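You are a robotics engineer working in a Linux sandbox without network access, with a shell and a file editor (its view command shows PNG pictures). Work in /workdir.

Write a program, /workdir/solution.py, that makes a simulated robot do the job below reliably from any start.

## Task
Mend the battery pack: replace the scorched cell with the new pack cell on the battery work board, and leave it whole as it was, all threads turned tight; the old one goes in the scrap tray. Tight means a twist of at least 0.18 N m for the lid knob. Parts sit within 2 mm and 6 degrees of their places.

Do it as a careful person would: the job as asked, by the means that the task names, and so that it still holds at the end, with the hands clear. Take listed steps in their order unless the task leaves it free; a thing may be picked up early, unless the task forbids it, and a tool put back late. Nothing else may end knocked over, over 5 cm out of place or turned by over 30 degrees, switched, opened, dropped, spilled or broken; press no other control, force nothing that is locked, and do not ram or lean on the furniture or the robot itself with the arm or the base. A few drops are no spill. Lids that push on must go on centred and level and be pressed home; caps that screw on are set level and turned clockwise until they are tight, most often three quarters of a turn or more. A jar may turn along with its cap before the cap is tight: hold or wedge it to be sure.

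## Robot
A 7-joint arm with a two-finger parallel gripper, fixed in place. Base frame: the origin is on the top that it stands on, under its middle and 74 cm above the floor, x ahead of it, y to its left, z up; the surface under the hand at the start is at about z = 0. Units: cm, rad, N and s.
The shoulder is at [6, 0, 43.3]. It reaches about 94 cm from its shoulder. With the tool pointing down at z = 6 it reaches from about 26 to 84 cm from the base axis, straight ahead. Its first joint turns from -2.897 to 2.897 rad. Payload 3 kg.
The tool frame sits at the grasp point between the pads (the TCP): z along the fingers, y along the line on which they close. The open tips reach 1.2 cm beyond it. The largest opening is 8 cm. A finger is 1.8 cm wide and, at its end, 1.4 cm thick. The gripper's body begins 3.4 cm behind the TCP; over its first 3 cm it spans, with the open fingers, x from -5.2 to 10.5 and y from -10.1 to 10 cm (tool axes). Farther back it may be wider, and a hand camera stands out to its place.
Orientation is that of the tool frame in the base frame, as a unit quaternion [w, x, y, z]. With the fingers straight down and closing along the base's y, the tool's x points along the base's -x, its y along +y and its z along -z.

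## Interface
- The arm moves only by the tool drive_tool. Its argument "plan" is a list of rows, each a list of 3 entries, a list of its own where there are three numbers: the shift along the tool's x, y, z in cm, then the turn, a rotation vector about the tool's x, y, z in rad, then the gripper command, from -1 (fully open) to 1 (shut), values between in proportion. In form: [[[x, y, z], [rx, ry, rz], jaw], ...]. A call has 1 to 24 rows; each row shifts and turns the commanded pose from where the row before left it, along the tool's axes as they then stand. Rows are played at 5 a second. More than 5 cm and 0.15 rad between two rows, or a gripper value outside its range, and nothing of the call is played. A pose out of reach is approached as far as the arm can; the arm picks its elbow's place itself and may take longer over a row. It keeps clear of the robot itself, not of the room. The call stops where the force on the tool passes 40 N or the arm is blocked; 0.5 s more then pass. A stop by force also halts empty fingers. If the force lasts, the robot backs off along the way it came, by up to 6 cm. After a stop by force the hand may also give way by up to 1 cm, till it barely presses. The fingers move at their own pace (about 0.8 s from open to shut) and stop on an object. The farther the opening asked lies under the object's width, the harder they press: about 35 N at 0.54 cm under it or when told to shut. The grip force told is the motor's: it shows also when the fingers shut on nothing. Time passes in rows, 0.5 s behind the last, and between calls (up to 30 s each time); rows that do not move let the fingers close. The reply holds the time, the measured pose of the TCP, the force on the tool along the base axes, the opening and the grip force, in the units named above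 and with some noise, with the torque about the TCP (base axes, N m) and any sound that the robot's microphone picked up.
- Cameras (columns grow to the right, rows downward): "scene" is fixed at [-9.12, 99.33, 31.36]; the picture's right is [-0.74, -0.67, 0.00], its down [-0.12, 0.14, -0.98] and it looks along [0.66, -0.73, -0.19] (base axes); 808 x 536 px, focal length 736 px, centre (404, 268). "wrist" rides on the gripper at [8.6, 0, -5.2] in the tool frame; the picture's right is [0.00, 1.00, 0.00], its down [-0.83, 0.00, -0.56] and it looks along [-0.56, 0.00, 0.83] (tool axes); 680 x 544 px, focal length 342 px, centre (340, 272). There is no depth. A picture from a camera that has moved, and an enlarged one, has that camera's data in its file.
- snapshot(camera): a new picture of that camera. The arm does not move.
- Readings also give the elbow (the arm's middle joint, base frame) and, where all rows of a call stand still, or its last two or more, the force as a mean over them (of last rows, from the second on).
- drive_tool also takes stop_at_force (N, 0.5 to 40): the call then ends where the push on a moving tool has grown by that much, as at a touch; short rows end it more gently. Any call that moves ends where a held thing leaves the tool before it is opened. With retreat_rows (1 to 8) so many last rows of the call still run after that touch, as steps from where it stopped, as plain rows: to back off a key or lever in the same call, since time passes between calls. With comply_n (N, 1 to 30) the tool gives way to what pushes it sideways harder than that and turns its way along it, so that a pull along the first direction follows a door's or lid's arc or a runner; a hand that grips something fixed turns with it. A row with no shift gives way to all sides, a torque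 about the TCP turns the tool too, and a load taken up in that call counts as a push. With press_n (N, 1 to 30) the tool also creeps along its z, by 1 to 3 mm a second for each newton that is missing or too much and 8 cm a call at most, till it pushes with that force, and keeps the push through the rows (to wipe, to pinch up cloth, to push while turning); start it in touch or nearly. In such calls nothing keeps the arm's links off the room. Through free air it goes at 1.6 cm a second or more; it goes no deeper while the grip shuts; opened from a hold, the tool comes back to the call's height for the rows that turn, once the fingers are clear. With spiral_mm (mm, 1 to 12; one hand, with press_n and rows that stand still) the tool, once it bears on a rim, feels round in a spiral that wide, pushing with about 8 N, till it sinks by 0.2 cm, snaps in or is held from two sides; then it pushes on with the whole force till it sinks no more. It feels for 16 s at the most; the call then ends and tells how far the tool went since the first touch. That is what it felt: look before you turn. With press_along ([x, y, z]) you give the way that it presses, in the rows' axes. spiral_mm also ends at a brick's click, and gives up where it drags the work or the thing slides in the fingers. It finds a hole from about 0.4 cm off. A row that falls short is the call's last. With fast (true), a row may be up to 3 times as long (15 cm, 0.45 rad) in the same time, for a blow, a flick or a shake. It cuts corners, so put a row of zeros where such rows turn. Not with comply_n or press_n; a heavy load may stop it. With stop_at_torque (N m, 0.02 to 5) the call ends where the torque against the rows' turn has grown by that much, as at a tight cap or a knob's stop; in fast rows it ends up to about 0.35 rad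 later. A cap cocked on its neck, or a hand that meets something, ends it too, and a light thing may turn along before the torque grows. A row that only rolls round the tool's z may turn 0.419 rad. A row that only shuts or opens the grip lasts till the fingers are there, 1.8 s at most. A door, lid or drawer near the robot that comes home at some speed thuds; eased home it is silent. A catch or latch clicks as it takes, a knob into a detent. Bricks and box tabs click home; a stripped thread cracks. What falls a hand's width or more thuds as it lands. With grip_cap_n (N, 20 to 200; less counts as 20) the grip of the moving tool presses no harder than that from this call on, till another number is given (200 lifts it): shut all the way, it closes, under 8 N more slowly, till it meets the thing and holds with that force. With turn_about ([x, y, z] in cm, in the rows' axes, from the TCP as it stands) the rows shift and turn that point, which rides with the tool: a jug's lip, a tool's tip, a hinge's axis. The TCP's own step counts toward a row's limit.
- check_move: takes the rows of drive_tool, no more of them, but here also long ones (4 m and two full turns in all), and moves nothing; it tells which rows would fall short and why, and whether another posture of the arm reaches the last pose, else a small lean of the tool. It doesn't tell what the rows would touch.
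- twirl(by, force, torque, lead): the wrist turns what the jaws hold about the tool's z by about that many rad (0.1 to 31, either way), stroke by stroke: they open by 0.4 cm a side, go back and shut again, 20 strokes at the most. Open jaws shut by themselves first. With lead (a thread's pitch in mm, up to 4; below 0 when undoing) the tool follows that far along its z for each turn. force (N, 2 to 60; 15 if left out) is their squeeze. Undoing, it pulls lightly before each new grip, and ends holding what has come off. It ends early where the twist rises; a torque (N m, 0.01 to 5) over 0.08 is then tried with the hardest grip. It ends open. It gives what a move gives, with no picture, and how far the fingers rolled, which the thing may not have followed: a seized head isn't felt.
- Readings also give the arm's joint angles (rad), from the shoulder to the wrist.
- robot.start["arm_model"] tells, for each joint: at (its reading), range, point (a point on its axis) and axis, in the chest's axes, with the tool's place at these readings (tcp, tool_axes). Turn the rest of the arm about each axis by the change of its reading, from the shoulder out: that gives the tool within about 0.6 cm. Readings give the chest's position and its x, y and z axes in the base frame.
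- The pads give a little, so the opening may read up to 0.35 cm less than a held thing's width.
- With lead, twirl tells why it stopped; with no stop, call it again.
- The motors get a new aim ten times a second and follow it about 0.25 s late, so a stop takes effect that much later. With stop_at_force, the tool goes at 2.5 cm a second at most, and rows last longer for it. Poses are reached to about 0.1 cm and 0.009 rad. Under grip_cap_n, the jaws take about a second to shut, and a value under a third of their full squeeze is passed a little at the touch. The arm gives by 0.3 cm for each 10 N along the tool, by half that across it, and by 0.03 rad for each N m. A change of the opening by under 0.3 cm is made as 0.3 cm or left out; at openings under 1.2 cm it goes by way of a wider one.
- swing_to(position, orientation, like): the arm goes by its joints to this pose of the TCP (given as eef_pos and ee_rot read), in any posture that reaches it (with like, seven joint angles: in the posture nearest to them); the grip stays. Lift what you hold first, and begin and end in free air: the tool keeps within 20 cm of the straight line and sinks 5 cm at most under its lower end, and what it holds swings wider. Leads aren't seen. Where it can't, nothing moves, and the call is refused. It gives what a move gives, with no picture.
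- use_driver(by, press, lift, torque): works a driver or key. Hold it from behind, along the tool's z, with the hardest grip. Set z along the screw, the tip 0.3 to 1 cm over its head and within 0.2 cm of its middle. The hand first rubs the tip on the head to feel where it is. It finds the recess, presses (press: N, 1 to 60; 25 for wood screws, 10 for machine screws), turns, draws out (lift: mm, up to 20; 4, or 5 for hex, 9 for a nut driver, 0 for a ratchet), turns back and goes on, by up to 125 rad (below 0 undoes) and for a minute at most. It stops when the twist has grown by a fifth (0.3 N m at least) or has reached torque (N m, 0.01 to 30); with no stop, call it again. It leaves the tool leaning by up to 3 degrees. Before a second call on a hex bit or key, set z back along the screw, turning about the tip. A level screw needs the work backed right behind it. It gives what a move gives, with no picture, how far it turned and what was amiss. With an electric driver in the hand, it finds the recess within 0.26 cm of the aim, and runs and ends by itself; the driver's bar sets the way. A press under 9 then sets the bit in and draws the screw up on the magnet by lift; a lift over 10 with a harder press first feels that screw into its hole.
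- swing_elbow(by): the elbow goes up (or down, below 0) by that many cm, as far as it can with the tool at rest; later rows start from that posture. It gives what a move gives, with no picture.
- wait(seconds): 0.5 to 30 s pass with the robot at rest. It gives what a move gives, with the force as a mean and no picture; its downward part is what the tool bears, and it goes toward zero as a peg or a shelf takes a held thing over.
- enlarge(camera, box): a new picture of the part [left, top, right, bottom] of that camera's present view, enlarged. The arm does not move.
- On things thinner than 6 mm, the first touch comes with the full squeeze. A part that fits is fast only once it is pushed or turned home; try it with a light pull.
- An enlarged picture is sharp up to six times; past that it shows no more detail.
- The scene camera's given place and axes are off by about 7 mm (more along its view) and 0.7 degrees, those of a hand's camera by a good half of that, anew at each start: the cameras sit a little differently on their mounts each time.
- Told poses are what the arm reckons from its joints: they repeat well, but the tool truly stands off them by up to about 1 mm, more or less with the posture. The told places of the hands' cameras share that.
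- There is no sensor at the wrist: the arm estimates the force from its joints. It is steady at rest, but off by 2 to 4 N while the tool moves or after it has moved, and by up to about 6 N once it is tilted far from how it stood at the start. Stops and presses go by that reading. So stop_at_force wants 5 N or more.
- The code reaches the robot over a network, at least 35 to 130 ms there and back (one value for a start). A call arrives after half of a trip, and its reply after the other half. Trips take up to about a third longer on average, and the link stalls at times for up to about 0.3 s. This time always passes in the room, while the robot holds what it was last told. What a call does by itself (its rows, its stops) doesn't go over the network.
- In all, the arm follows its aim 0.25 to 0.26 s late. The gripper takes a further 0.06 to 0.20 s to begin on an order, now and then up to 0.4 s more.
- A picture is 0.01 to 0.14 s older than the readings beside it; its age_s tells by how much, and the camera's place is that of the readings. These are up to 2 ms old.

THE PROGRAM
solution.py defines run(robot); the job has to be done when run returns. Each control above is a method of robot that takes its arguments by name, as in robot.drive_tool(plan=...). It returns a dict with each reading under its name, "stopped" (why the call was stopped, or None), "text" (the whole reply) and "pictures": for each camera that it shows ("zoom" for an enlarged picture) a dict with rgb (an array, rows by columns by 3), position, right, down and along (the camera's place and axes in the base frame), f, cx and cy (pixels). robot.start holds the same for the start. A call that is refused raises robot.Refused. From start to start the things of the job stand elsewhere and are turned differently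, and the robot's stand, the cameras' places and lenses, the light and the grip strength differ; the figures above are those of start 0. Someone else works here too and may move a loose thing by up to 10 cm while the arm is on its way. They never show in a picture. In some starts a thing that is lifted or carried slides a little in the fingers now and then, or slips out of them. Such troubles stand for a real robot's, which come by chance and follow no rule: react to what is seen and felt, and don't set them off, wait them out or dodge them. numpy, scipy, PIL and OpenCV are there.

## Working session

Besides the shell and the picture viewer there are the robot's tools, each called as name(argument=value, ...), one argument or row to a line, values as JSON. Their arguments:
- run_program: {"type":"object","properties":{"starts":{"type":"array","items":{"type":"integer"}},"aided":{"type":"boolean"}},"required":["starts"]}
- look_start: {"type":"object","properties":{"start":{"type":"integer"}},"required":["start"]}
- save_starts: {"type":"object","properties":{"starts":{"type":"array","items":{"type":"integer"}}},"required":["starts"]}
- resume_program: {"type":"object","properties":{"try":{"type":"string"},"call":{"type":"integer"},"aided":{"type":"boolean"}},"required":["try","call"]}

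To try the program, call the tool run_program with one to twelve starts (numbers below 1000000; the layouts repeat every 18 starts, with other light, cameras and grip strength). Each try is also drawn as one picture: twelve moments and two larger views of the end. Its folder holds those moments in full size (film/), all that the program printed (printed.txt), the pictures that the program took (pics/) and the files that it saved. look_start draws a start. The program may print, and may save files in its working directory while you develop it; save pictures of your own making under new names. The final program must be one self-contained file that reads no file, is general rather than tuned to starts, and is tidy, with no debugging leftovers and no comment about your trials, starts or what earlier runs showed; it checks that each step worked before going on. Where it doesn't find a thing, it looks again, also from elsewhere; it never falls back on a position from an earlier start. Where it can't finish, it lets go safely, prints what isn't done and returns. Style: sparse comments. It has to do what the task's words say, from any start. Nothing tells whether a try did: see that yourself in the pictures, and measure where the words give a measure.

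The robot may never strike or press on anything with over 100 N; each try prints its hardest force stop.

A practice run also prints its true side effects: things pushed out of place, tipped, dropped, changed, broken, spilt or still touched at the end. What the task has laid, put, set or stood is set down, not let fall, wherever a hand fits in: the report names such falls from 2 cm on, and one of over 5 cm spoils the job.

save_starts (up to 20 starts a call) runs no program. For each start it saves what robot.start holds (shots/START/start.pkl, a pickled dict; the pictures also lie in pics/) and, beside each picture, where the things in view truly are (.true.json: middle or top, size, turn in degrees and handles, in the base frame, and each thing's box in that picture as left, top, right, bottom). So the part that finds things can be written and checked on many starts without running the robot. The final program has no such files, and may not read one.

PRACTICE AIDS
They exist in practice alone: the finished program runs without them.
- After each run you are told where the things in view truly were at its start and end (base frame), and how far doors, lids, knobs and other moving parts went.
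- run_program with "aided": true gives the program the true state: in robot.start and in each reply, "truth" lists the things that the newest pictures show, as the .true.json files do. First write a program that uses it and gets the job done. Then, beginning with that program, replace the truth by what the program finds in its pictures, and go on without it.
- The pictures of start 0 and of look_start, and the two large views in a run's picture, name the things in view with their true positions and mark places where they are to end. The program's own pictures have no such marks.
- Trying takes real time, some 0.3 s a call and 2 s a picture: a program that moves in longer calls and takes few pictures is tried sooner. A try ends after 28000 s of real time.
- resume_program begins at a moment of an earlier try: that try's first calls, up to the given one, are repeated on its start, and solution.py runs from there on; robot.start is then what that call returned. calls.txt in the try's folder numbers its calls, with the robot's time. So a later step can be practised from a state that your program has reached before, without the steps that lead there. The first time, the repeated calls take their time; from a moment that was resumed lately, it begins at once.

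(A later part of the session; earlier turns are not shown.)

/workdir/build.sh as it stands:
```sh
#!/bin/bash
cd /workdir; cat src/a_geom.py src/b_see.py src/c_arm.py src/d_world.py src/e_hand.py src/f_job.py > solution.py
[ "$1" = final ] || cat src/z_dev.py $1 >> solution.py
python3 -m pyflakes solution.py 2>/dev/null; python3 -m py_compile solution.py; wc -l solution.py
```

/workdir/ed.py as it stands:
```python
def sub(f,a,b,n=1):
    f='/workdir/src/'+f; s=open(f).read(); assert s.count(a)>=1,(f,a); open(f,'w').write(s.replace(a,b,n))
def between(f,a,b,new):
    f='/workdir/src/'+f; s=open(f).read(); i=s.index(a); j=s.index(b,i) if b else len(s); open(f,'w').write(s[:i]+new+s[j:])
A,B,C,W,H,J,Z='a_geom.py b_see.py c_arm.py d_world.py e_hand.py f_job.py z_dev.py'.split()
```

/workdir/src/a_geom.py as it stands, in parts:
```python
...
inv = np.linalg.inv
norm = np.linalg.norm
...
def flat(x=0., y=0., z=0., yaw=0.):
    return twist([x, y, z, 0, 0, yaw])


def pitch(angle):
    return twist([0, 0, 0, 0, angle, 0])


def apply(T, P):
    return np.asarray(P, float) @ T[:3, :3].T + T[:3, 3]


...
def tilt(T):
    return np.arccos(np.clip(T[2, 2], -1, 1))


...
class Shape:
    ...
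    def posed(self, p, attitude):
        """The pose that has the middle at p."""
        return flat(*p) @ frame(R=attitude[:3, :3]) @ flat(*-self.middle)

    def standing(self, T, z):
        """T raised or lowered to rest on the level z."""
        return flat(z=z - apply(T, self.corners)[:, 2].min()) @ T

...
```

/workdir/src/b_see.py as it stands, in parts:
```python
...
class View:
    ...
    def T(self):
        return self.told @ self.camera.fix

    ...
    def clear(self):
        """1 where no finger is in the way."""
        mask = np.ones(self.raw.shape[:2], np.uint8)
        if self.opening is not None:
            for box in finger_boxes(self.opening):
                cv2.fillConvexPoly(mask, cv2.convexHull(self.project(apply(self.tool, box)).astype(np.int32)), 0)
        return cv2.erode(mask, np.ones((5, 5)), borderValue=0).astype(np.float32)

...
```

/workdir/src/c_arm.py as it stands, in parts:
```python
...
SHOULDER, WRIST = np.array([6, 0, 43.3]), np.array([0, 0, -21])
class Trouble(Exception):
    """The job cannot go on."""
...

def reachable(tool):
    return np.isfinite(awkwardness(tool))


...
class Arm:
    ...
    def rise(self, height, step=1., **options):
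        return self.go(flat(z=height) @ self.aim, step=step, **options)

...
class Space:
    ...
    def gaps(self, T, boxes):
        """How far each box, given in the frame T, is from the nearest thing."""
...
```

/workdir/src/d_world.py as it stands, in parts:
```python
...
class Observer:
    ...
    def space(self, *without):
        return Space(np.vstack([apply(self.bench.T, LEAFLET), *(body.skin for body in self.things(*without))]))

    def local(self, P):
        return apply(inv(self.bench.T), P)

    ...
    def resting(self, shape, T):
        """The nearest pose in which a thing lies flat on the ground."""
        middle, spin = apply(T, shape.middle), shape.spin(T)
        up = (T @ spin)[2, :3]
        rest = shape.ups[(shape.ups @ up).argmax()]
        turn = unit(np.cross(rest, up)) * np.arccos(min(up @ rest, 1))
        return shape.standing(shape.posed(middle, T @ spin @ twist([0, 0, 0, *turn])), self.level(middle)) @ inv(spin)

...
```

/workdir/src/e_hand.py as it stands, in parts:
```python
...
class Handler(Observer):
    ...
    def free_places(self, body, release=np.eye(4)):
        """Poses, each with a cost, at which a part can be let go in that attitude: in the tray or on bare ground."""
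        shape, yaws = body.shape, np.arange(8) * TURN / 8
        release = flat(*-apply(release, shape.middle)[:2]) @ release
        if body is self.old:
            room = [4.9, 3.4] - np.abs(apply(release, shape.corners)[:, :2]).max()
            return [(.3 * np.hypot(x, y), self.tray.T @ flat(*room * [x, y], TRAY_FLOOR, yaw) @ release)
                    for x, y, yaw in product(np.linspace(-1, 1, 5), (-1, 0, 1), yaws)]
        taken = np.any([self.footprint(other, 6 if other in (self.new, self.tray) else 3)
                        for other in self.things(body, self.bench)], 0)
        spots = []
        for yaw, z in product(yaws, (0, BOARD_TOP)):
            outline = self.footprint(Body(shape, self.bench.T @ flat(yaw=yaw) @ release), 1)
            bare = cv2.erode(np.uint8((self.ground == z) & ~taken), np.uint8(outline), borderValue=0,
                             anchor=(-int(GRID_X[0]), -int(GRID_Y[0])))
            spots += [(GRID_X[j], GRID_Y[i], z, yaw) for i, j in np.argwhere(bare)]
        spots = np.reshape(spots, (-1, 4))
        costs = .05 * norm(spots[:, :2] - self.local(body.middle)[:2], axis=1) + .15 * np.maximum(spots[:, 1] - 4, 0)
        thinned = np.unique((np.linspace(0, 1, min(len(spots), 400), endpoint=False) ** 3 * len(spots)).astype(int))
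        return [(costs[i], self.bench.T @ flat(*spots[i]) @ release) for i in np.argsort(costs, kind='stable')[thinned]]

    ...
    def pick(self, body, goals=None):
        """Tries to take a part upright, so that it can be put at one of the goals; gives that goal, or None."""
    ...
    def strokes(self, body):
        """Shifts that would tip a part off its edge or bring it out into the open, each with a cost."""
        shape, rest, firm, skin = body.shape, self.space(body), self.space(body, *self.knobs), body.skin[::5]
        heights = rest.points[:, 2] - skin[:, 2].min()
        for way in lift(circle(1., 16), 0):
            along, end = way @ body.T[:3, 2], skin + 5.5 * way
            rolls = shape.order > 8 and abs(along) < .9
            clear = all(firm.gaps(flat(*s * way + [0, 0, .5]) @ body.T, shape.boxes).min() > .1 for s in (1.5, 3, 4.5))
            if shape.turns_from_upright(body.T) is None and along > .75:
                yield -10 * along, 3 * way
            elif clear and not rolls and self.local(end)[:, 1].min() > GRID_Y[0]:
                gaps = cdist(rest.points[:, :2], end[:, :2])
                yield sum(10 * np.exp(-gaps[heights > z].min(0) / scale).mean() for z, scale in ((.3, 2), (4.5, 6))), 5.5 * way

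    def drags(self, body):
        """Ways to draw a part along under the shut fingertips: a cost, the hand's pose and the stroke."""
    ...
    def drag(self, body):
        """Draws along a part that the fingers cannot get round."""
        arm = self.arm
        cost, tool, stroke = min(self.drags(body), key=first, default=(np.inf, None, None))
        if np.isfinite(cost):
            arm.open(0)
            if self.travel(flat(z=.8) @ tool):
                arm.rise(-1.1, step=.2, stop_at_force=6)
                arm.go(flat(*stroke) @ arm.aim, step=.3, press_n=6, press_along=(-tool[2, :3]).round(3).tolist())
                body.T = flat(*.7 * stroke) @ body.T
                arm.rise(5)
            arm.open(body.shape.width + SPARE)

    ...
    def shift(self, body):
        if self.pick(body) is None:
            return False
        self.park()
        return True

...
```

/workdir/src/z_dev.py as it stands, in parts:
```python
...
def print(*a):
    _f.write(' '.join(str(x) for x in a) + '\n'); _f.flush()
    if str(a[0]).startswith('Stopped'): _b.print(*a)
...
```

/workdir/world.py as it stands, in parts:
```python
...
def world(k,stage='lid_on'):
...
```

```bash
cd /workdir && for r in 028_start107 029_start114; do echo == $r; grep -E "^(<<|Stopped|EXC|END)" runs/$r/log.txt | grep -vE "measure|check_grip|seize|look_closely" | cut -c1-130 | tail -32; done; tail -32 runs/029_start114/log.txt | cut -c1-270
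```

```text
== 028_start107
<< drag contact board  [  -1.91  -10.93    1.55 -173.73  176.95] cpu 3.0
<< search contact board  [  -1.83  -12.3     1.44 -174.87  180.  ] cpu 10.9
<< take contact board True [  -1.73  -12.29    1.44 -174.85  180.  ] cpu 0.3
<< set_down contact board True [ -24.07  -17.1     1.44 -179.61  180.  ] cpu 0.3
<< park contact board  [ -24.07  -17.1     1.44 -179.61  180.  ] cpu 0.8
<< rearrange contact board True [ -24.07  -17.1     1.44 -179.61  180.  ] cpu 2.1
<< pick contact board  [ -24.07  -17.1     1.44 -179.61  180.  ] cpu 2.1
<< take contact board True [ -24.04  -17.11    1.44 -179.87  180.  ] cpu 0.3
<< search contact board  [ -21.03  -11.61    0.   -135.24    0.  ] cpu 9.4
<< set_down contact board True [ -21.03  -11.61    0.   -135.24    0.  ] cpu 9.8
<< park contact board  [ -21.03  -11.61    0.   -135.24    0.  ] cpu 10.4
<< rearrange contact board True [ -21.03  -11.61    0.   -135.24    0.  ] cpu 11.9
<< pick contact board  [ -21.03  -11.61    0.   -135.24    0.  ] cpu 11.9
<< take contact board True [ -21.03  -11.65   -0.   -135.13    0.  ] cpu 0.2
<< pick contact board  [ -21.03  -11.65   -0.   -135.13    0.  ] cpu 0.2
<< set_down contact board True [ -20.97  -12.07    0.   -134.69    0.  ] cpu 0.2
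<< park contact board  [ -20.97  -12.07    0.   -134.69    0.  ] cpu 0.4
<< withdraw    cpu 0.0
END 97 calls 332 s real
== 029_start114
<< pick contact board  [  1.65  -9.36   1.44 173.   180.  ] cpu 1.1
<< take contact board True [  1.66  -9.39   1.44 172.47 180.  ] cpu 0.2
<< set_down contact board True [-32.97  -3.25   1.44  90.32 180.  ] cpu 0.3
<< park contact board  [-32.97  -3.25   1.44  90.32 180.  ] cpu 0.6
<< rearrange contact board True [-32.97  -3.25   1.44  90.32 180.  ] cpu 1.7
<< pick contact board  [-32.97  -3.25   1.44  90.32 180.  ] cpu 1.7
<< take contact board True [-32.99  -3.32   1.44  90.48 180.  ] cpu 0.3
<< set_down contact board True [-32.4   -3.15   0.   -86.94   0.  ] cpu 0.3
<< park contact board  [-32.4   -3.15   0.   -86.94   0.  ] cpu 1.0
<< rearrange contact board True [-32.4   -3.15   0.   -86.94   0.  ] cpu 2.5
<< pick contact board  [-32.4   -3.15   0.   -86.94   0.  ] cpu 2.5
<< search contact board  [-32.58   0.49   0.   -87.03   0.  ] cpu 8.0
<< take contact board False [-32.58   0.49   0.   -87.03   0.  ] cpu 8.1
<< pick contact board  [-32.58   0.49   0.   -87.03   0.  ] cpu 8.1
<< rearrange contact board False [-32.58   0.49   0.   -87.03   0.  ] cpu 0.5
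<< make_room contact board False [-32.58   0.49   0.   -87.03   0.  ] cpu 0.0
<< drag contact board  [-36.14  -0.98   0.   -87.03   0.  ] cpu 3.2
<< search contact board  [-37.55  -1.61   0.   -87.1    0.  ] cpu 7.8
<< pick contact board  [-37.55  -1.61   0.   -87.1    0.  ] cpu 11.5
<< rearrange contact board False [-37.55  -1.61   0.   -87.1    0.  ] cpu 0.5
<< make_room contact board False [-37.55  -1.61   0.   -87.1    0.  ] cpu 0.0
<< drag contact board  [-40.28  -4.33   0.   -87.1    0.  ] cpu 4.0
<< search contact board  [-41.32  -5.47   0.   -87.11   0.  ] cpu 7.9
<< pick contact board  [-41.32  -5.47   0.   -87.11   0.  ] cpu 12.3
<< rearrange contact board False [-41.32  -5.47   0.   -87.11   0.  ] cpu 0.5
<< make_room contact board False [-41.32  -5.47   0.   -87.11   0.  ] cpu 0.0
<< drag contact board  [-44.04  -8.19   0.   -87.11   0.  ] cpu 4.5
<< search contact board  [-45.14  -9.3    0.   -87.17   0.  ] cpu 7.6
<< pick contact board  [-45.14  -9.3    0.   -87.17   0.  ] cpu 12.6
Stopped: the arm did not get through. Not done: shift
<< withdraw    cpu 0.0
END 234 calls 800 s real
#213 915.5 drive 1 {'stop_at_force': 14} [-50.78 -15.76  16.83] w1.72 e [-0.01 -0.13 -0.17] [ 7.  5. -2.] F [0.7, -1.1, -0.3] 0.18 g 2.9 0.1 q7 -2.147 
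#214 snapshot 
#215 917.8 drive 8  [-44.77 -13.2   17.83] w2.14 e [-0.04 -0.11 -0.17] [-0.  5.  3.] F [-0.5, -1.3, 1.3] 0.15 g 2.9 0.0 q7 -2.726 
#216 918.7 swing 0 {'by': 30} [-44.77 -13.2   17.83] w2.14 e [-0.04 -0.11 -0.17] [-0.  5.  2.] F [-0.3, -1.3, 1.3] 0.15 g 2.9 0.0 q7 -2.724 out of reach, approached as far as the arm can: row 1
#217 919.8 drive 2  [-44.77 -13.22  16.81] w2.14 e [-0.02 -0.12 -0.19] [1. 6. 2.] F [-1.2, -1.4, 0.3] 0.06 g 2.9 0.0 q7 -2.522 
#218 920.6 drive 1 {'stop_at_force': 14} [-44.76 -13.22  16.81] w2.14 e [-0.02 -0.11 -0.19] [-0.  5.  2.] F [-0.8, -0.8, 0.3] 0.06 g 2.9 0.1 q7 -2.525 
#219 snapshot 
<< look_closely    cpu 7.6
<< search contact board  [-45.14  -9.3    0.   -87.17   0.  ] cpu 7.6
TRUTH []
<< pick contact board  [-45.14  -9.3    0.   -87.17   0.  ] cpu 12.6
>> pick contact board
>> take contact board
#220 929.2 drive 2  [-45.23  -9.36  16.79] w2.32 e [-0.03 -0.1  -0.21] [ 2. -1. -5.] F [-1.5, -1.3, 0.4] -0.06 g 2.9 0.0 q7 -2.833 
#221 930.1 swing 0 {'by': 30} [-45.25  -9.33  16.78] w2.32 e [-0.06 -0.1  -0.22] [ 2. -1.  2.] F [-1.0, -1.0, -0.1] -0.07 g 2.9 0.1 q7 -2.836 out of reach, approached as far as the arm can: row 1
#222 931.0 drive 3  [-45.25  -9.33  16.78] w2.32 e [-0.06 -0.1   4.78] [ 2. -1.  2.] F [-1.0, -1.2, 0.0] -0.06 g 2.9 0.2 q7 -2.836 out of reach, approached as far as the arm can: row 2 (row 2: joint 4 at its end (1 is at the shoulder); short by 2.5 cm and 0.0 rad)
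#223 933.8 drive 11  [-45.18  -9.43  30.01] w2.32 e [ 0.12 -0.01  0.01] [3. 1. 2.] F [0.1, -0.9, 0.1] 0.1 g 2.9 0.2 q7 -2.585 
#224 937.0 swing 0 {'position': [40.5070747087816, -28.883590411210392, 43.3], 'orientation': [6.117296644652127e-17, -0.04402664904536426, 0.9990303569831281, 2.695854741529461e-18], 'like': [-0.6969182307776965, 0, 0, 2.2, 0, 1, -0.785]} [-43.87 -25.11  43.3 ] w-0.01 
#225 941.4 drive 19  [-45.2   -9.29  43.26] w2.32 e [-0.05 -0.04 -0.04] [ 2. -5.  1.] F [-0.4, -0.7, 1.4] 0.07 g 2.9 0.1 q7 -2.824 
#226 942.4 swing 0 {'by': 30} [-45.2   -9.3   43.27] w2.33 e [-0.05 -0.05 -0.03] [ 2. -5.  3.] F [-1.3, -0.5, 0.7] 0.08 g 2.9 0.0 q7 -2.904 out of reach, approached as far as the arm can: row 1
#227 945.4 drive 12  [-45.17  -9.35  17.24] w2.32 e [ 0.01 -0.06  5.24] [ 2. -5.  1.] F [0.2, -0.7, 0.6] 0.15 g 2.9 0.0 q7 -2.854 out of reach, approached as far as the arm can: row 10 (row 10: joint 4 at its end (1 is at the shoulder); short by 1.7 cm and 0.0 rad)
#228 948.1 drive 11  [-45.07  -9.41  29.96] w2.32 e [ 0.11  0.03 -0.04] [0. 0. 0.] F [-1.1, -2.4, 1.3] -0.09 g 2.9 0.0 q7 -2.599 
#229 951.3 swing 0 {'position': [40.597972840391975, -28.7746463980967, 43.3], 'orientation': [6.116864042257167e-17, -0.04560156237135488, 0.9989597076505596, 2.7922903697099073e-18], 'like': [-0.6937652361203465, 0, 0, 2.2, 0, 1, -0.785]} [-43.7  -25.12  43.23] w-0.01
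#230 955.7 drive 19  [-45.28  -9.28  43.24] w2.32 e [-0.11 -0.09  0.01] [-3. -8.  1.] F [0.6, -0.7, 0.4] -0.05 g 2.9 0.1 q7 -2.827 
#231 957.1 swing 0 {'by': 30} [-45.27  -9.3   43.23] w2.32 e [-0.09 -0.1  -0.  ] [-3. -8. -1.] F [0.0, -0.9, -0.2] -0.04 g 2.9 0.1 q7 -3.117 out of reach, approached as far as the arm can: row 1
#232 960.4 drive 12  [-45.15  -9.48  17.23] w2.32 e [ 0.12 -0.13  5.23] [-1. -2. -1.] F [-0.4, -1.4, 1.7] 0.06 g 2.9 0.1 q7 -3.337 out of reach, approached as far as the arm can: row 10 (row 10: joint 4 at its end (1 is at the shoulder); short by 1.7 cm and 0.0 rad)
#233 963.2 drive 11  [-45.16  -9.37  30.01] w2.32 e [-0.08  0.07  0.01] [ 2. -1.  0.] F [-0.1, -0.5, 0.3] -0.1 g 2.9 0.0 q7 -3.604 
#234 967.8 swing 0 {'position': [40.59733887074032, -28.775408651540655, 43.3], 'orientation': [6.11686711786458e-17, -0.04559055785890869, 0.9989602099353676, 2.791616537662737e-18], 'like': [-0.6937872680593629, 0, 0, 2.2, 0, 1, -0.785]} [-43.78 -25.11  43.31] w-0.00 
Stopped: the arm did not get through. Not done: shift
>> withdraw 
<< withdraw    cpu 0.0
END 234 calls 800 s real
```

View /workdir/runs/029_start114/film.png

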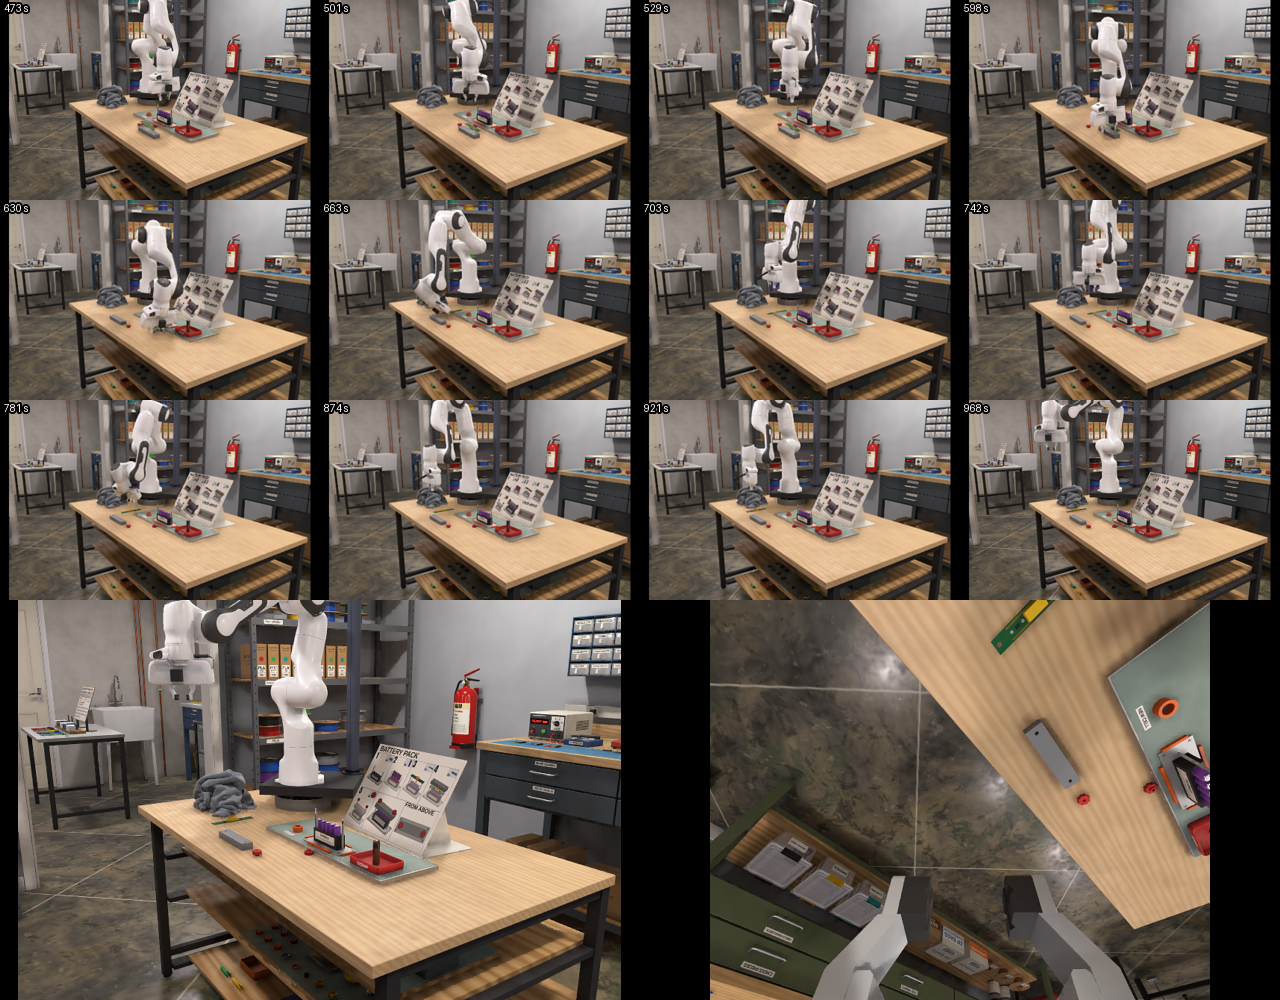

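```bash
cd /workdir && grep -nE "stopped|passed|blocked" runs/029_start114/log.txt | cut -c1-330; n=$(grep -nE "40 N|passed|blocked" runs/029_start114/log.txt | head -1 | cut -d: -f1); [ -n "$n" ] && sed -n "$((n-10)),$((n+6))p" runs/029_start114/log.txt | cut -c1-260; cat stuck.py | head -40
```

```text
6:#5 489.6 drive 8 {'stop_at_force': 6} [-3.64 -9.28  2.74] w1.36 e [0.07 0.01 0.54] [ 1.  1. -1.] F [0.3, 0.5, 0.0] 0.05 g 0.0 28.4 q7 -1.927 stopped in row 7: the force on the tool changed by as much as was asked; the commanded pose now lies on the row's line, as far along as the tool got
285:#151 773.2 drive 8 {'stop_at_force': 6} [-32.68   0.47   3.  ] w-0.69 e [ 0.1  -0.17  0.39] [-4. -4.  6.] F [1.2, -0.8, 1.7] -0.13 g 0.0 29.2 q7 -0.541 stopped in row 7: the force on the tool changed by as much as was asked; the commanded pose now lies on the row's line, as far along as the tool got
322:#175 829.2 drive 8 {'stop_at_force': 6} [-37.85  -1.44   3.02] w-0.78 e [-0.17 -0.17  0.41] [-9. -1.  3.] F [-0.6, -0.5, 5.0] -0.03 g 0.0 0.0 q7 0.737 stopped in row 6: the force on the tool passed its limit at 40 N (the readings are from after the stop); the commanded pose is now the measured one
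361:#201 890.4 drive 8 {'stop_at_force': 6} [-41.41  -5.35   3.03] w-0.72 e [-0.02 -0.12  0.42] [ 1. -2. -0.] F [-0.4, -0.3, 0.4] -0.09 g 0.0 28.8 q7 0.644 stopped in row 6: the force on the tool changed by as much as was asked; the commanded pose now lies on the row's line, as far along as the tool got
>> rearrange contact board
<< rearrange contact board False [-37.55  -1.61   0.   -87.1    0.  ] cpu 0.5
>> make_room contact board
<< make_room contact board False [-37.55  -1.61   0.   -87.1    0.  ] cpu 0.0
>> drag contact board
#170 814.5 drive 1  [-33.68 -10.61  16.87] w2.18 e [-0.08 -0.02 -0.13] [-4.  1.  1.] F [-0.5, -0.5, 1.0] 0.12 g 0.0 29.7 q7 -2.559 
#171 819.9 drive 24  [-33.7  -10.98  17.9 ] w-0.76 e [-0.11  0.03 -0.1 ] [-7. -3.  3.] F [-1.2, -1.1, -0.1] 0.04 g 0.0 29.4 q7 0.103 
#172 820.7 drive 1  [-33.77 -11.06  17.89] w-0.79 e [-0.11 -0.07 -0.11] [-5. -3.  7.] F [-0.9, -0.3, -0.8] -0.03 g 0.0 29.5 q7 0.141 
#173 823.2 drive 10  [-37.72  -1.47  11.86] w-0.80 e [-0.05 -0.1  -0.15] [-5.  0.  2.] F [-0.9, -1.7, 0.3] -0.19 g 0.0 29.7 q7 0.314 
#174 827.6 drive 19 {'stop_at_force': 14} [-37.76  -1.44   3.49] w-0.77 e [-0.11 -0.11 -0.21] [-4. -2.  4.] F [-0.2, -0.5, -0.1] -0.06 g 0.0 29.4 q7 0.71 
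#175 829.2 drive 8 {'stop_at_force': 6} [-37.85  -1.44   3.02] w-0.78 e [-0.17 -0.17  0.41] [-9. -1.  3.] F [-0.6, -0.5, 5.0] -0.03 g 0.0 0.0 q7 0.737 stopped in row 6: the force on the tool passed its limit at 40 N (the readings are from after the stop); the 
#176 834.0 drive 21 {'press_n': 6, 'press_along': [-0.497, -0.0, 0.868]} [-41.6   -5.28   2.99] w-0.84 e [ 0.08  0.13 -0.03] [ 4. -1.  1.] F [1.4, 1.9, 8.1] -0.09 g 0.0 0.3 q7 0.597 
#177 836.0 drive 7  [-41.69  -5.28   7.82] w-0.80 e [-0.07 -0.07 -0.17] [-0. -0. -0.] F [-0.3, -0.8, -0.4] -0.25 g 0.0 0.1 q7 0.538 
#178 837.0 drive 1  [-41.69  -5.28   7.81] w-0.80 e [-0.07 -0.07 -0.18] [-0. -0. -0.] F [-0.4, -0.7, -0.4] -0.25 g 2.9 0.1 q7 0.538 
<< drag contact board  [-40.28  -4.33   0.   -87.1    0.  ] cpu 4.0
>> search contact board
>> look_closely 
from world import *
import sys
def states():
    S={}
    for f in sorted(glob.glob('/workdir/v/st_*.pkl')): S.update(pickle.load(open(f,'rb')))
    for run,c in S.items():
        j=world(0)
        for n,T in c['T'].items(): getattr(j,n).T=T
        for k,T in zip(j.knobs,c['knobs']): k.T=T
        j.cells=[Body(CELL,T) for T in c['cells']]; j.slot=c['slot']; j.ground=c['ground']
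        yield run,j,next(b for b in (j.lid,j.contact,j.new,j.old,*j.knobs) if b.name==c['name'])
if __name__=='__main__':
  for run,j,b in states():
    print('==',run,b.name,j.local(b.middle),round(np.degrees(tilt(b.T))),'| others',[(o.name[:6],j.local(o.middle).round(0)[:2].tolist()) for o in j.things(b) if o.name and o.middle[2]<5.2])
    ways=ways_to_right(b.shape,b.T); sp=j.space(); out=[]
    for w in ways:
        tool=b.T@w.grasp; gaps=sp.gaps(tool,hand_boxes(w.width+SPARE)); L=inv(j.bench.T)@tool
        out.append((round(float(gaps.min()),2),np.flatnonzero(gaps<.17).tolist(),round(float(awkwardness(tool)),1),np.round(posture(tool),1).tolist(),L[:3,2].round(1).tolist(),L[:3,3].round(1).tolist(),w.width,w.turns))
    print(len(ways),'ways; free',sum(o[0]>.17 for o in out),'free+reach',sum(o[0]>.17 and np.isfinite(o[2]) for o in out))
    seen=set()
    for o in sorted(out,key=lambda o:(len(o[1]),-o[0])):
        if (str(o[1]),str(o[4])) not in seen and len(seen)<5: seen.add((str(o[1]),str(o[4]))); print('  ',o)
```

```bash
cd /workdir && python3 - <<'E'
from ed import *
sub(C,'''def reachable(tool):
''','''def crowds_base(P):
    """By how much places are too near the robot for an upright hand to work there with ease."""
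    return np.maximum(32 - norm((P - SHOULDER)[..., :2], axis=-1), 0)


def reachable(tool):
''')
sub(H,"""        spots = np.reshape(spots, (-1, 4))
""","""        spots = np.reshape(spots, (-1, 4))
        spots = spots[crowds_base(apply(self.bench.T, spots[:, :3])) == 0]
""")
sub(H,"""                yield sum(10 * np.exp(-gaps[heights > z].min(0) / scale).mean() for z, scale in ((.3, 2), (4.5, 6))), 5.5 * way
""","""                crowding = sum(np.exp(-gaps[heights > z].min(0) / scale).mean() for z, scale in ((.3, 2), (4.5, 6)))
                yield 10 * crowding + crowds_base(end.mean(0)), 5.5 * way
""")
sub(H,"arm.rise(-1.1, step=.2, stop_at_force=6)","arm.rise(-1.1, step=.1, stop_at_force=6)")
E
./build.sh; cat world.py | head -30; cat t26.py | head -40
```

```text
1892 solution.py
"""offline worlds from the saved starts"""
import pickle,json,glob,numpy as np,time
from dv import lib
g=lib('a_geom','b_see','c_arm','d_world','e_hand','f_job'); globals().update(g)
np.set_printoptions(suppress=True,precision=2,linewidth=200)
class R:
    class Refused(Exception): pass
def world(k,stage='lid_on'):
    r=R(); r.start=pickle.load(open(f'/workdir/shots/{k}/start.pkl','rb'))
    tr=[t for f in glob.glob(f'/workdir/shots/{k}/**/*.true.json',recursive=True) for t in (lambda d: d if isinstance(d,list) else d.get('things',d))(json.load(open(f)))]
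    by={t['name']:t for t in tr}
    if 'battery work board' not in by or 'cell case' not in by:
        for d in sorted(glob.glob(f'/workdir/runs/01*_start{k}')+glob.glob(f'/workdir/runs/01*_start{k+18}')):
            for n,kk,x in pickle.load(open(d+'/rec.pkl','rb'))[:30]:
                for t in x.get('truth') or (): by.setdefault(t['name'],t)
    j=Mender(r); c=by.get('cell case') or by['pack lid']; b=by['battery work board']
    d=np.array(b['centre'][:2])-c['centre'][:2]; yaw=np.radians(b['yaw'])
    if np.array([-np.sin(yaw),np.cos(yaw)])@d<0: yaw+=np.pi
    j.assume_pack(flat(*c['centre'][:2],0,yaw))
    j.contact.T=j.seat(0,CONTACT_SEAT); j.cells=[Body(CELL,j.seat(x,CELL_SEAT)) for x in SLOTS]
    t=by.get('scrap tray'); j.tray.T=flat(*t['centre'][:2],t['foot_top_z'][0],np.radians(t['yaw'])) if t else j.seat(21,1.4)
    x,y=np.meshgrid(GRID_X,GRID_Y); j.ground=np.where((np.abs(x)<29)&(np.abs(y-5)<10),1.4,0.); j.ground[(np.abs(x)<11)&(np.abs(y)<5)]=np.nan; j.ground[np.hypot(x+17,y)<3]=np.nan
    return j
if __name__=='__main__':
    for k in range(18):
        j=world(k); print(k,j.bench.T[:2,3],round(np.degrees(heading(j.bench.T))),'shoulder at',j.local(SHOULDER)[:2],'tray',j.local(j.tray.T[:3,3]))
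from world import *
import sys
def feasible(j,b,cache={}):
    sp=j.space(b)
    if tilt(b.T)<.35:
        for cost,grasp in usual_grasps(b.shape):
            if any(np.isfinite(sp.cost(T@grasp,b.shape.width+SPARE)) for T in b.shape.variants(b.T,24)): return 'o'
    key=(id(b.shape),tuple(b.T[2,:3].round(2)))
    if key not in cache: cache[key]=ways_to_right(b.shape,b.T)
    sp=j.space()
    for w in cache[key]:
        if np.isfinite(sp.cost(b.T@w.grasp,w.width+SPARE)): return str(w.turns)
    return '#'
def rest(j,b,x,y,att):
    T=b.shape.posed([x,y,0],att); T=j.bench.T@b.shape.standing(T,1.4 if y>-5 else 0)
    P=apply(inv(T),j.space(b).points)
    P=P[norm(P-b.shape.middle,axis=1)<b.shape.radius]
    if any(p.contains(P,.1).any() for p in b.shape.prisms) or (abs(x)<9 and abs(y)<3.2): return None
    return T
kind=sys.argv[1]
for k in map(int,sys.argv[2].split(',')):
    j=world(k); j.knobs[1].T=j.bench.T@flat(20,-15,0)
    if kind=='knob': b=j.knobs[0]; atts={'up':flat(yaw=.2),'inv':pitch(np.pi)@flat(yaw=.2),'tilt':flat(yaw=1)@pitch(.63)}
    else:
        j.knobs[0].T=j.bench.T@flat(25,-15,0); j.lid.T=j.bench.T@flat(-25,-18,0)
        if kind=='lid': b=j.lid; atts={'up':flat(),'inv':pitch(np.pi),'side':ON_SIDE}
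        elif kind=='pcb': b=j.contact; atts={'up':flat(),'inv':pitch(np.pi)}
        else: j.contact.T=j.bench.T@flat(5,-19,0); b=j.new; atts={'up':flat(),'along':pitch(np.pi/2),'45':flat(yaw=.8)@pitch(np.pi/2)}
    print('layout',k,list(atts))
    for y in (12,10,8,6,4.95,0,-4.95,-7,-9):
        row=[]
        for att in atts.values():
            s=''
            for x in np.arange(-18,18.1,3):
                T=rest(j,b,x,y,att)
                if T is None: s+=' '; continue
                b.T=T; s+=feasible(j,b)
            row.append(s)
        print('%4.1f'%y,' | '.join(row))
```

```bash
cd /workdir && cat > t29.py <<'E'
"""kinematic chains of pick() on dropped parts"""
from world import *
import sys
def mock(j,log):
    def take(body,grasp,width):
        j.held,j.grip=body,grasp.copy(); j.grip=inv(grasp); j.arm.aim=body.T@grasp; j.arm.reply=dict(j.arm.reply,grip_width=width); return True
    def set_down(goal,path):
        b=j.held; j.held=None; b.T=j.resting(b.shape,goal); log.append('%s->(%.0f,%.0f,%d)'%(b.name[:3],*j.local(b.middle)[:2],np.degrees(tilt(b.T)))); return True
    def drag(body):
        cost,tool,stroke=min(j.drags(body),key=first,default=(np.inf,None,None))
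        if np.isfinite(cost): body.T=flat(*stroke)@body.T; log.append('drag(%.0f,%.0f)'%tuple(j.local(body.middle)[:2]))
        else: raise Trouble('stuck')
    j.take,j.set_down,j.drag,j.search=take,set_down,drag,lambda b:None
rng=np.random.default_rng(int(sys.argv[2]))
for k in map(int,sys.argv[1].split(',')):
  for kind in ('pcb','lid','cell','knob'):
    for rep in range(2):
        j=world(k); log=[]; mock(j,log)
        order=[*j.knobs,j.lid,j.contact]; b={'pcb':j.contact,'lid':j.lid,'cell':j.new,'knob':j.knobs[1]}[kind]
        for p in order:
            j.shift(p)
            if p is b: break
        log.clear()
        for _ in range(200):
            x,y=rng.uniform(-20,20),rng.uniform(-16,-7); att=flat(yaw=rng.uniform(0,7) if kind in('cell','knob') else rng.normal(0,.4))@pitch(np.pi/2 if kind=='cell' else np.pi)
            b.T=j.bench.T@b.shape.standing(b.shape.posed([x,y,0],att),0)
            if j.space(b).gaps(flat(z=.3)@b.T,b.shape.boxes).min()>.2: break
        t=time.time(); ok=False
        try:
            for n in range(10):
                if j.pick(b) is not None: ok=True; break
        except Trouble as e: log.append(str(e))
        print(k,kind,'(%.0f,%.0f)'%(x,y),'OK' if ok else 'FAIL',' '.join(log),'%.0fs'%(time.time()-t),flush=True)
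E
(timeout 550 python3 t29.py 6,7,0 1 > v/a.txt 2>&1 & timeout 550 python3 t29.py 8,3,13 2 > v/b.txt 2>&1; wait); cat v/a.txt v/b.txt
```

```text
6 pcb (18,-13) OK con->(-31,-13,0) 1s
6 pcb (-7,-9) OK fir->(-23,-20,0) drag(-5,-14) con->(-31,-13,180) con->(-31,-13,0) 9s
6 lid (18,-9) FAIL drag(22,-13) lid->(19,-16,90) lid->(22,-18,0) lid->(22,-18,0) lid->(22,-18,0) lid->(22,-18,0) lid->(22,-18,0) lid->(22,-18,0) lid->(22,-18,0) lid->(22,-18,0) 12s
6 lid (-10,-8) OK fir->(-11,-20,0) drag(-12,-14) lid->(-29,-14,0) 7s
6 cell (0,-9) OK new->(-1,-16,90) new->(-1,-16,0) 3s
6 cell (13,-10) OK new->(-0,-11,90) new->(-0,-11,0) 2s
6 knob (-12,-9) OK sec->(-16,-11,89) sec->(-15,-18,90) sec->(-15,-18,0) 4s
6 knob (-17,-8) OK sec->(-17,-10,90) sec->(-17,-11,0) 3s
7 pcb (-3,-11) OK drag(-1,-16) con->(7,-20,180) con->(2,-14,0) 13s
7 pcb (5,-13) OK con->(8,-20,180) con->(2,-14,0) 3s
7 lid (2,-14) OK lid->(2,-14,90) lid->(-18,-13,0) 3s
7 lid (-2,-13) OK lid->(-0,-11,90) lid->(-18,-13,0) 3s
7 cell (-12,-13) OK new->(-26,-20,90) new->(-26,-20,0) 2s
7 cell (-7,-11) OK new->(-29,-17,90) new->(-29,-17,0) 2s
7 knob (11,-9) OK sec->(6,-9,89) sec->(2,-16,90) sec->(1,-15,0) 5s
7 knob (4,-8) OK sec->(5,-10,90) sec->(4,-13,90) sec->(3,-13,0) 5s
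0 pcb (-11,-15) OK con->(25,-17,180) con->(25,-17,0) 3s
0 pcb (-4,-7) OK fir->(-23,-1,0) drag(-7,-12) con->(23,-19,180) con->(23,-19,0) 7s
0 lid (20,-9) OK lid->(22,-16,0) 2s
0 lid (0,-16) OK lid->(18,-19,0) 2s
0 cell (19,-13) OK new->(19,-13,0) 1s
0 cell (-2,-14) OK new->(17,-15,90) new->(18,-14,0) 2s
0 knob (-19,-13) OK sec->(-5,-10,89) sec->(-6,-19,90) sec->(-9,-18,0) 4s
0 knob (-10,-8) OK sec->(-5,-10,90) sec->(-6,-19,90) sec->(-9,-18,0) 4s
8 pcb (6,-11) OK drag(4,-16) con->(-33,-12,0) 4s
8 pcb (8,-15) OK con->(4,-19,180) con->(-33,-8,0) 2s
8 lid (14,-10) FAIL drag(10,-14) lid->(1,-19,0) lid->(-0,-19,0) lid->(-1,-19,0) lid->(-1,-19,0) lid->(-1,-19,0) lid->(-1,-19,0) lid->(-1,-19,0) lid->(-1,-19,0) lid->(-1,-19,0) 7s
8 lid (13,-12) FAIL drag(9,-15) lid->(6,-18,90) lid->(4,-15,90) lid->(3,-19,0) lid->(-0,-19,0) lid->(-1,-19,0) lid->(-1,-19,0) lid->(-1,-19,0) lid->(-1,-19,0) lid->(-1,-19,0) 8s
8 cell (-6,-11) OK new->(-32,-16,90) new->(-32,-16,0) 2s
8 cell (-2,-8) OK sec->(-7,-18,0) drag(2,-12) new->(-39,-16,90) new->(-39,-16,0) 3s
8 knob (-5,-7) OK sec->(-4,-11,89) sec->(-24,0,90) sec->(-25,0,0) 4s
8 knob (11,-12) FAIL stuck 0s
3 pcb (19,-14) FAIL drag(14,-16) drag(19,-14) drag(14,-16) drag(19,-14) drag(14,-16) drag(19,-14) drag(14,-16) drag(19,-14) drag(14,-16) drag(19,-14) 13s
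3 pcb (17,-9) OK con->(-20,-14,180) con->(-24,-14,0) 4s
3 lid (-8,-16) OK lid->(-9,-17,90) lid->(-16,-14,0) 2s
3 lid (-20,-15) OK lid->(-21,-14,0) 2s
3 cell (-18,-14) OK new->(-32,-20,90) new->(-32,-20,0) 3s
3 cell (11,-15) OK new->(-26,1,90) new->(-26,1,0) 2s
3 knob (-2,-10) OK sec->(0,-14,90) sec->(0,-14,90) sec->(0,-14,0) 4s
3 knob (15,-9) OK drag(15,-14) sec->(8,-11,90) sec->(1,-17,90) sec->(1,-17,0) 4s
13 pcb (19,-10) OK con->(-20,-15,180) con->(-20,-15,0) 3s
13 pcb (19,-11) OK con->(-22,-12,0) 1s
13 lid (9,-14) OK lid->(8,-19,0) 2s
13 lid (-8,-15) OK lid->(-16,-14,0) 2s
13 cell (16,-10) OK new->(-26,-17,90) new->(-26,-17,0) 2s
13 cell (-15,-7) OK con->(-21,-19,0) drag(-20,-9) new->(-35,-16,90) new->(-35,-16,0) 4s
13 knob (8,-15) OK sec->(7,-14,90) sec->(7,-14,0) 2s
13 knob (4,-10) OK sec->(5,-11,89) sec->(2,-17,90) sec->(2,-17,0) 4s
```

```bash
cd /workdir && python3 - <<'E'
from ed import *
between(C,'def crowds_base','def reachable','''def strain(P):
    """By how much places are too near the robot or too far from it for an upright hand to work there with ease."""
    return np.maximum(np.abs(norm((P - SHOULDER)[..., :2], axis=-1) - 53) - 21, 0)


''')
sub(H,"crowds_base","strain",5)
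E
./build.sh; (timeout 550 python3 t29.py 6,7,0,2 1 > v/a.txt 2>&1 & timeout 550 python3 t29.py 8,3,13,5 2 > v/b.txt 2>&1; wait); cat v/a.txt v/b.txt | grep -c OK;  cat v/a.txt v/b.txt | grep -v OK
```

```text
1892 solution.py
62
8 cell (11,-12) FAIL stuck 0s
3 cell (18,-15) FAIL stuck 0s
```

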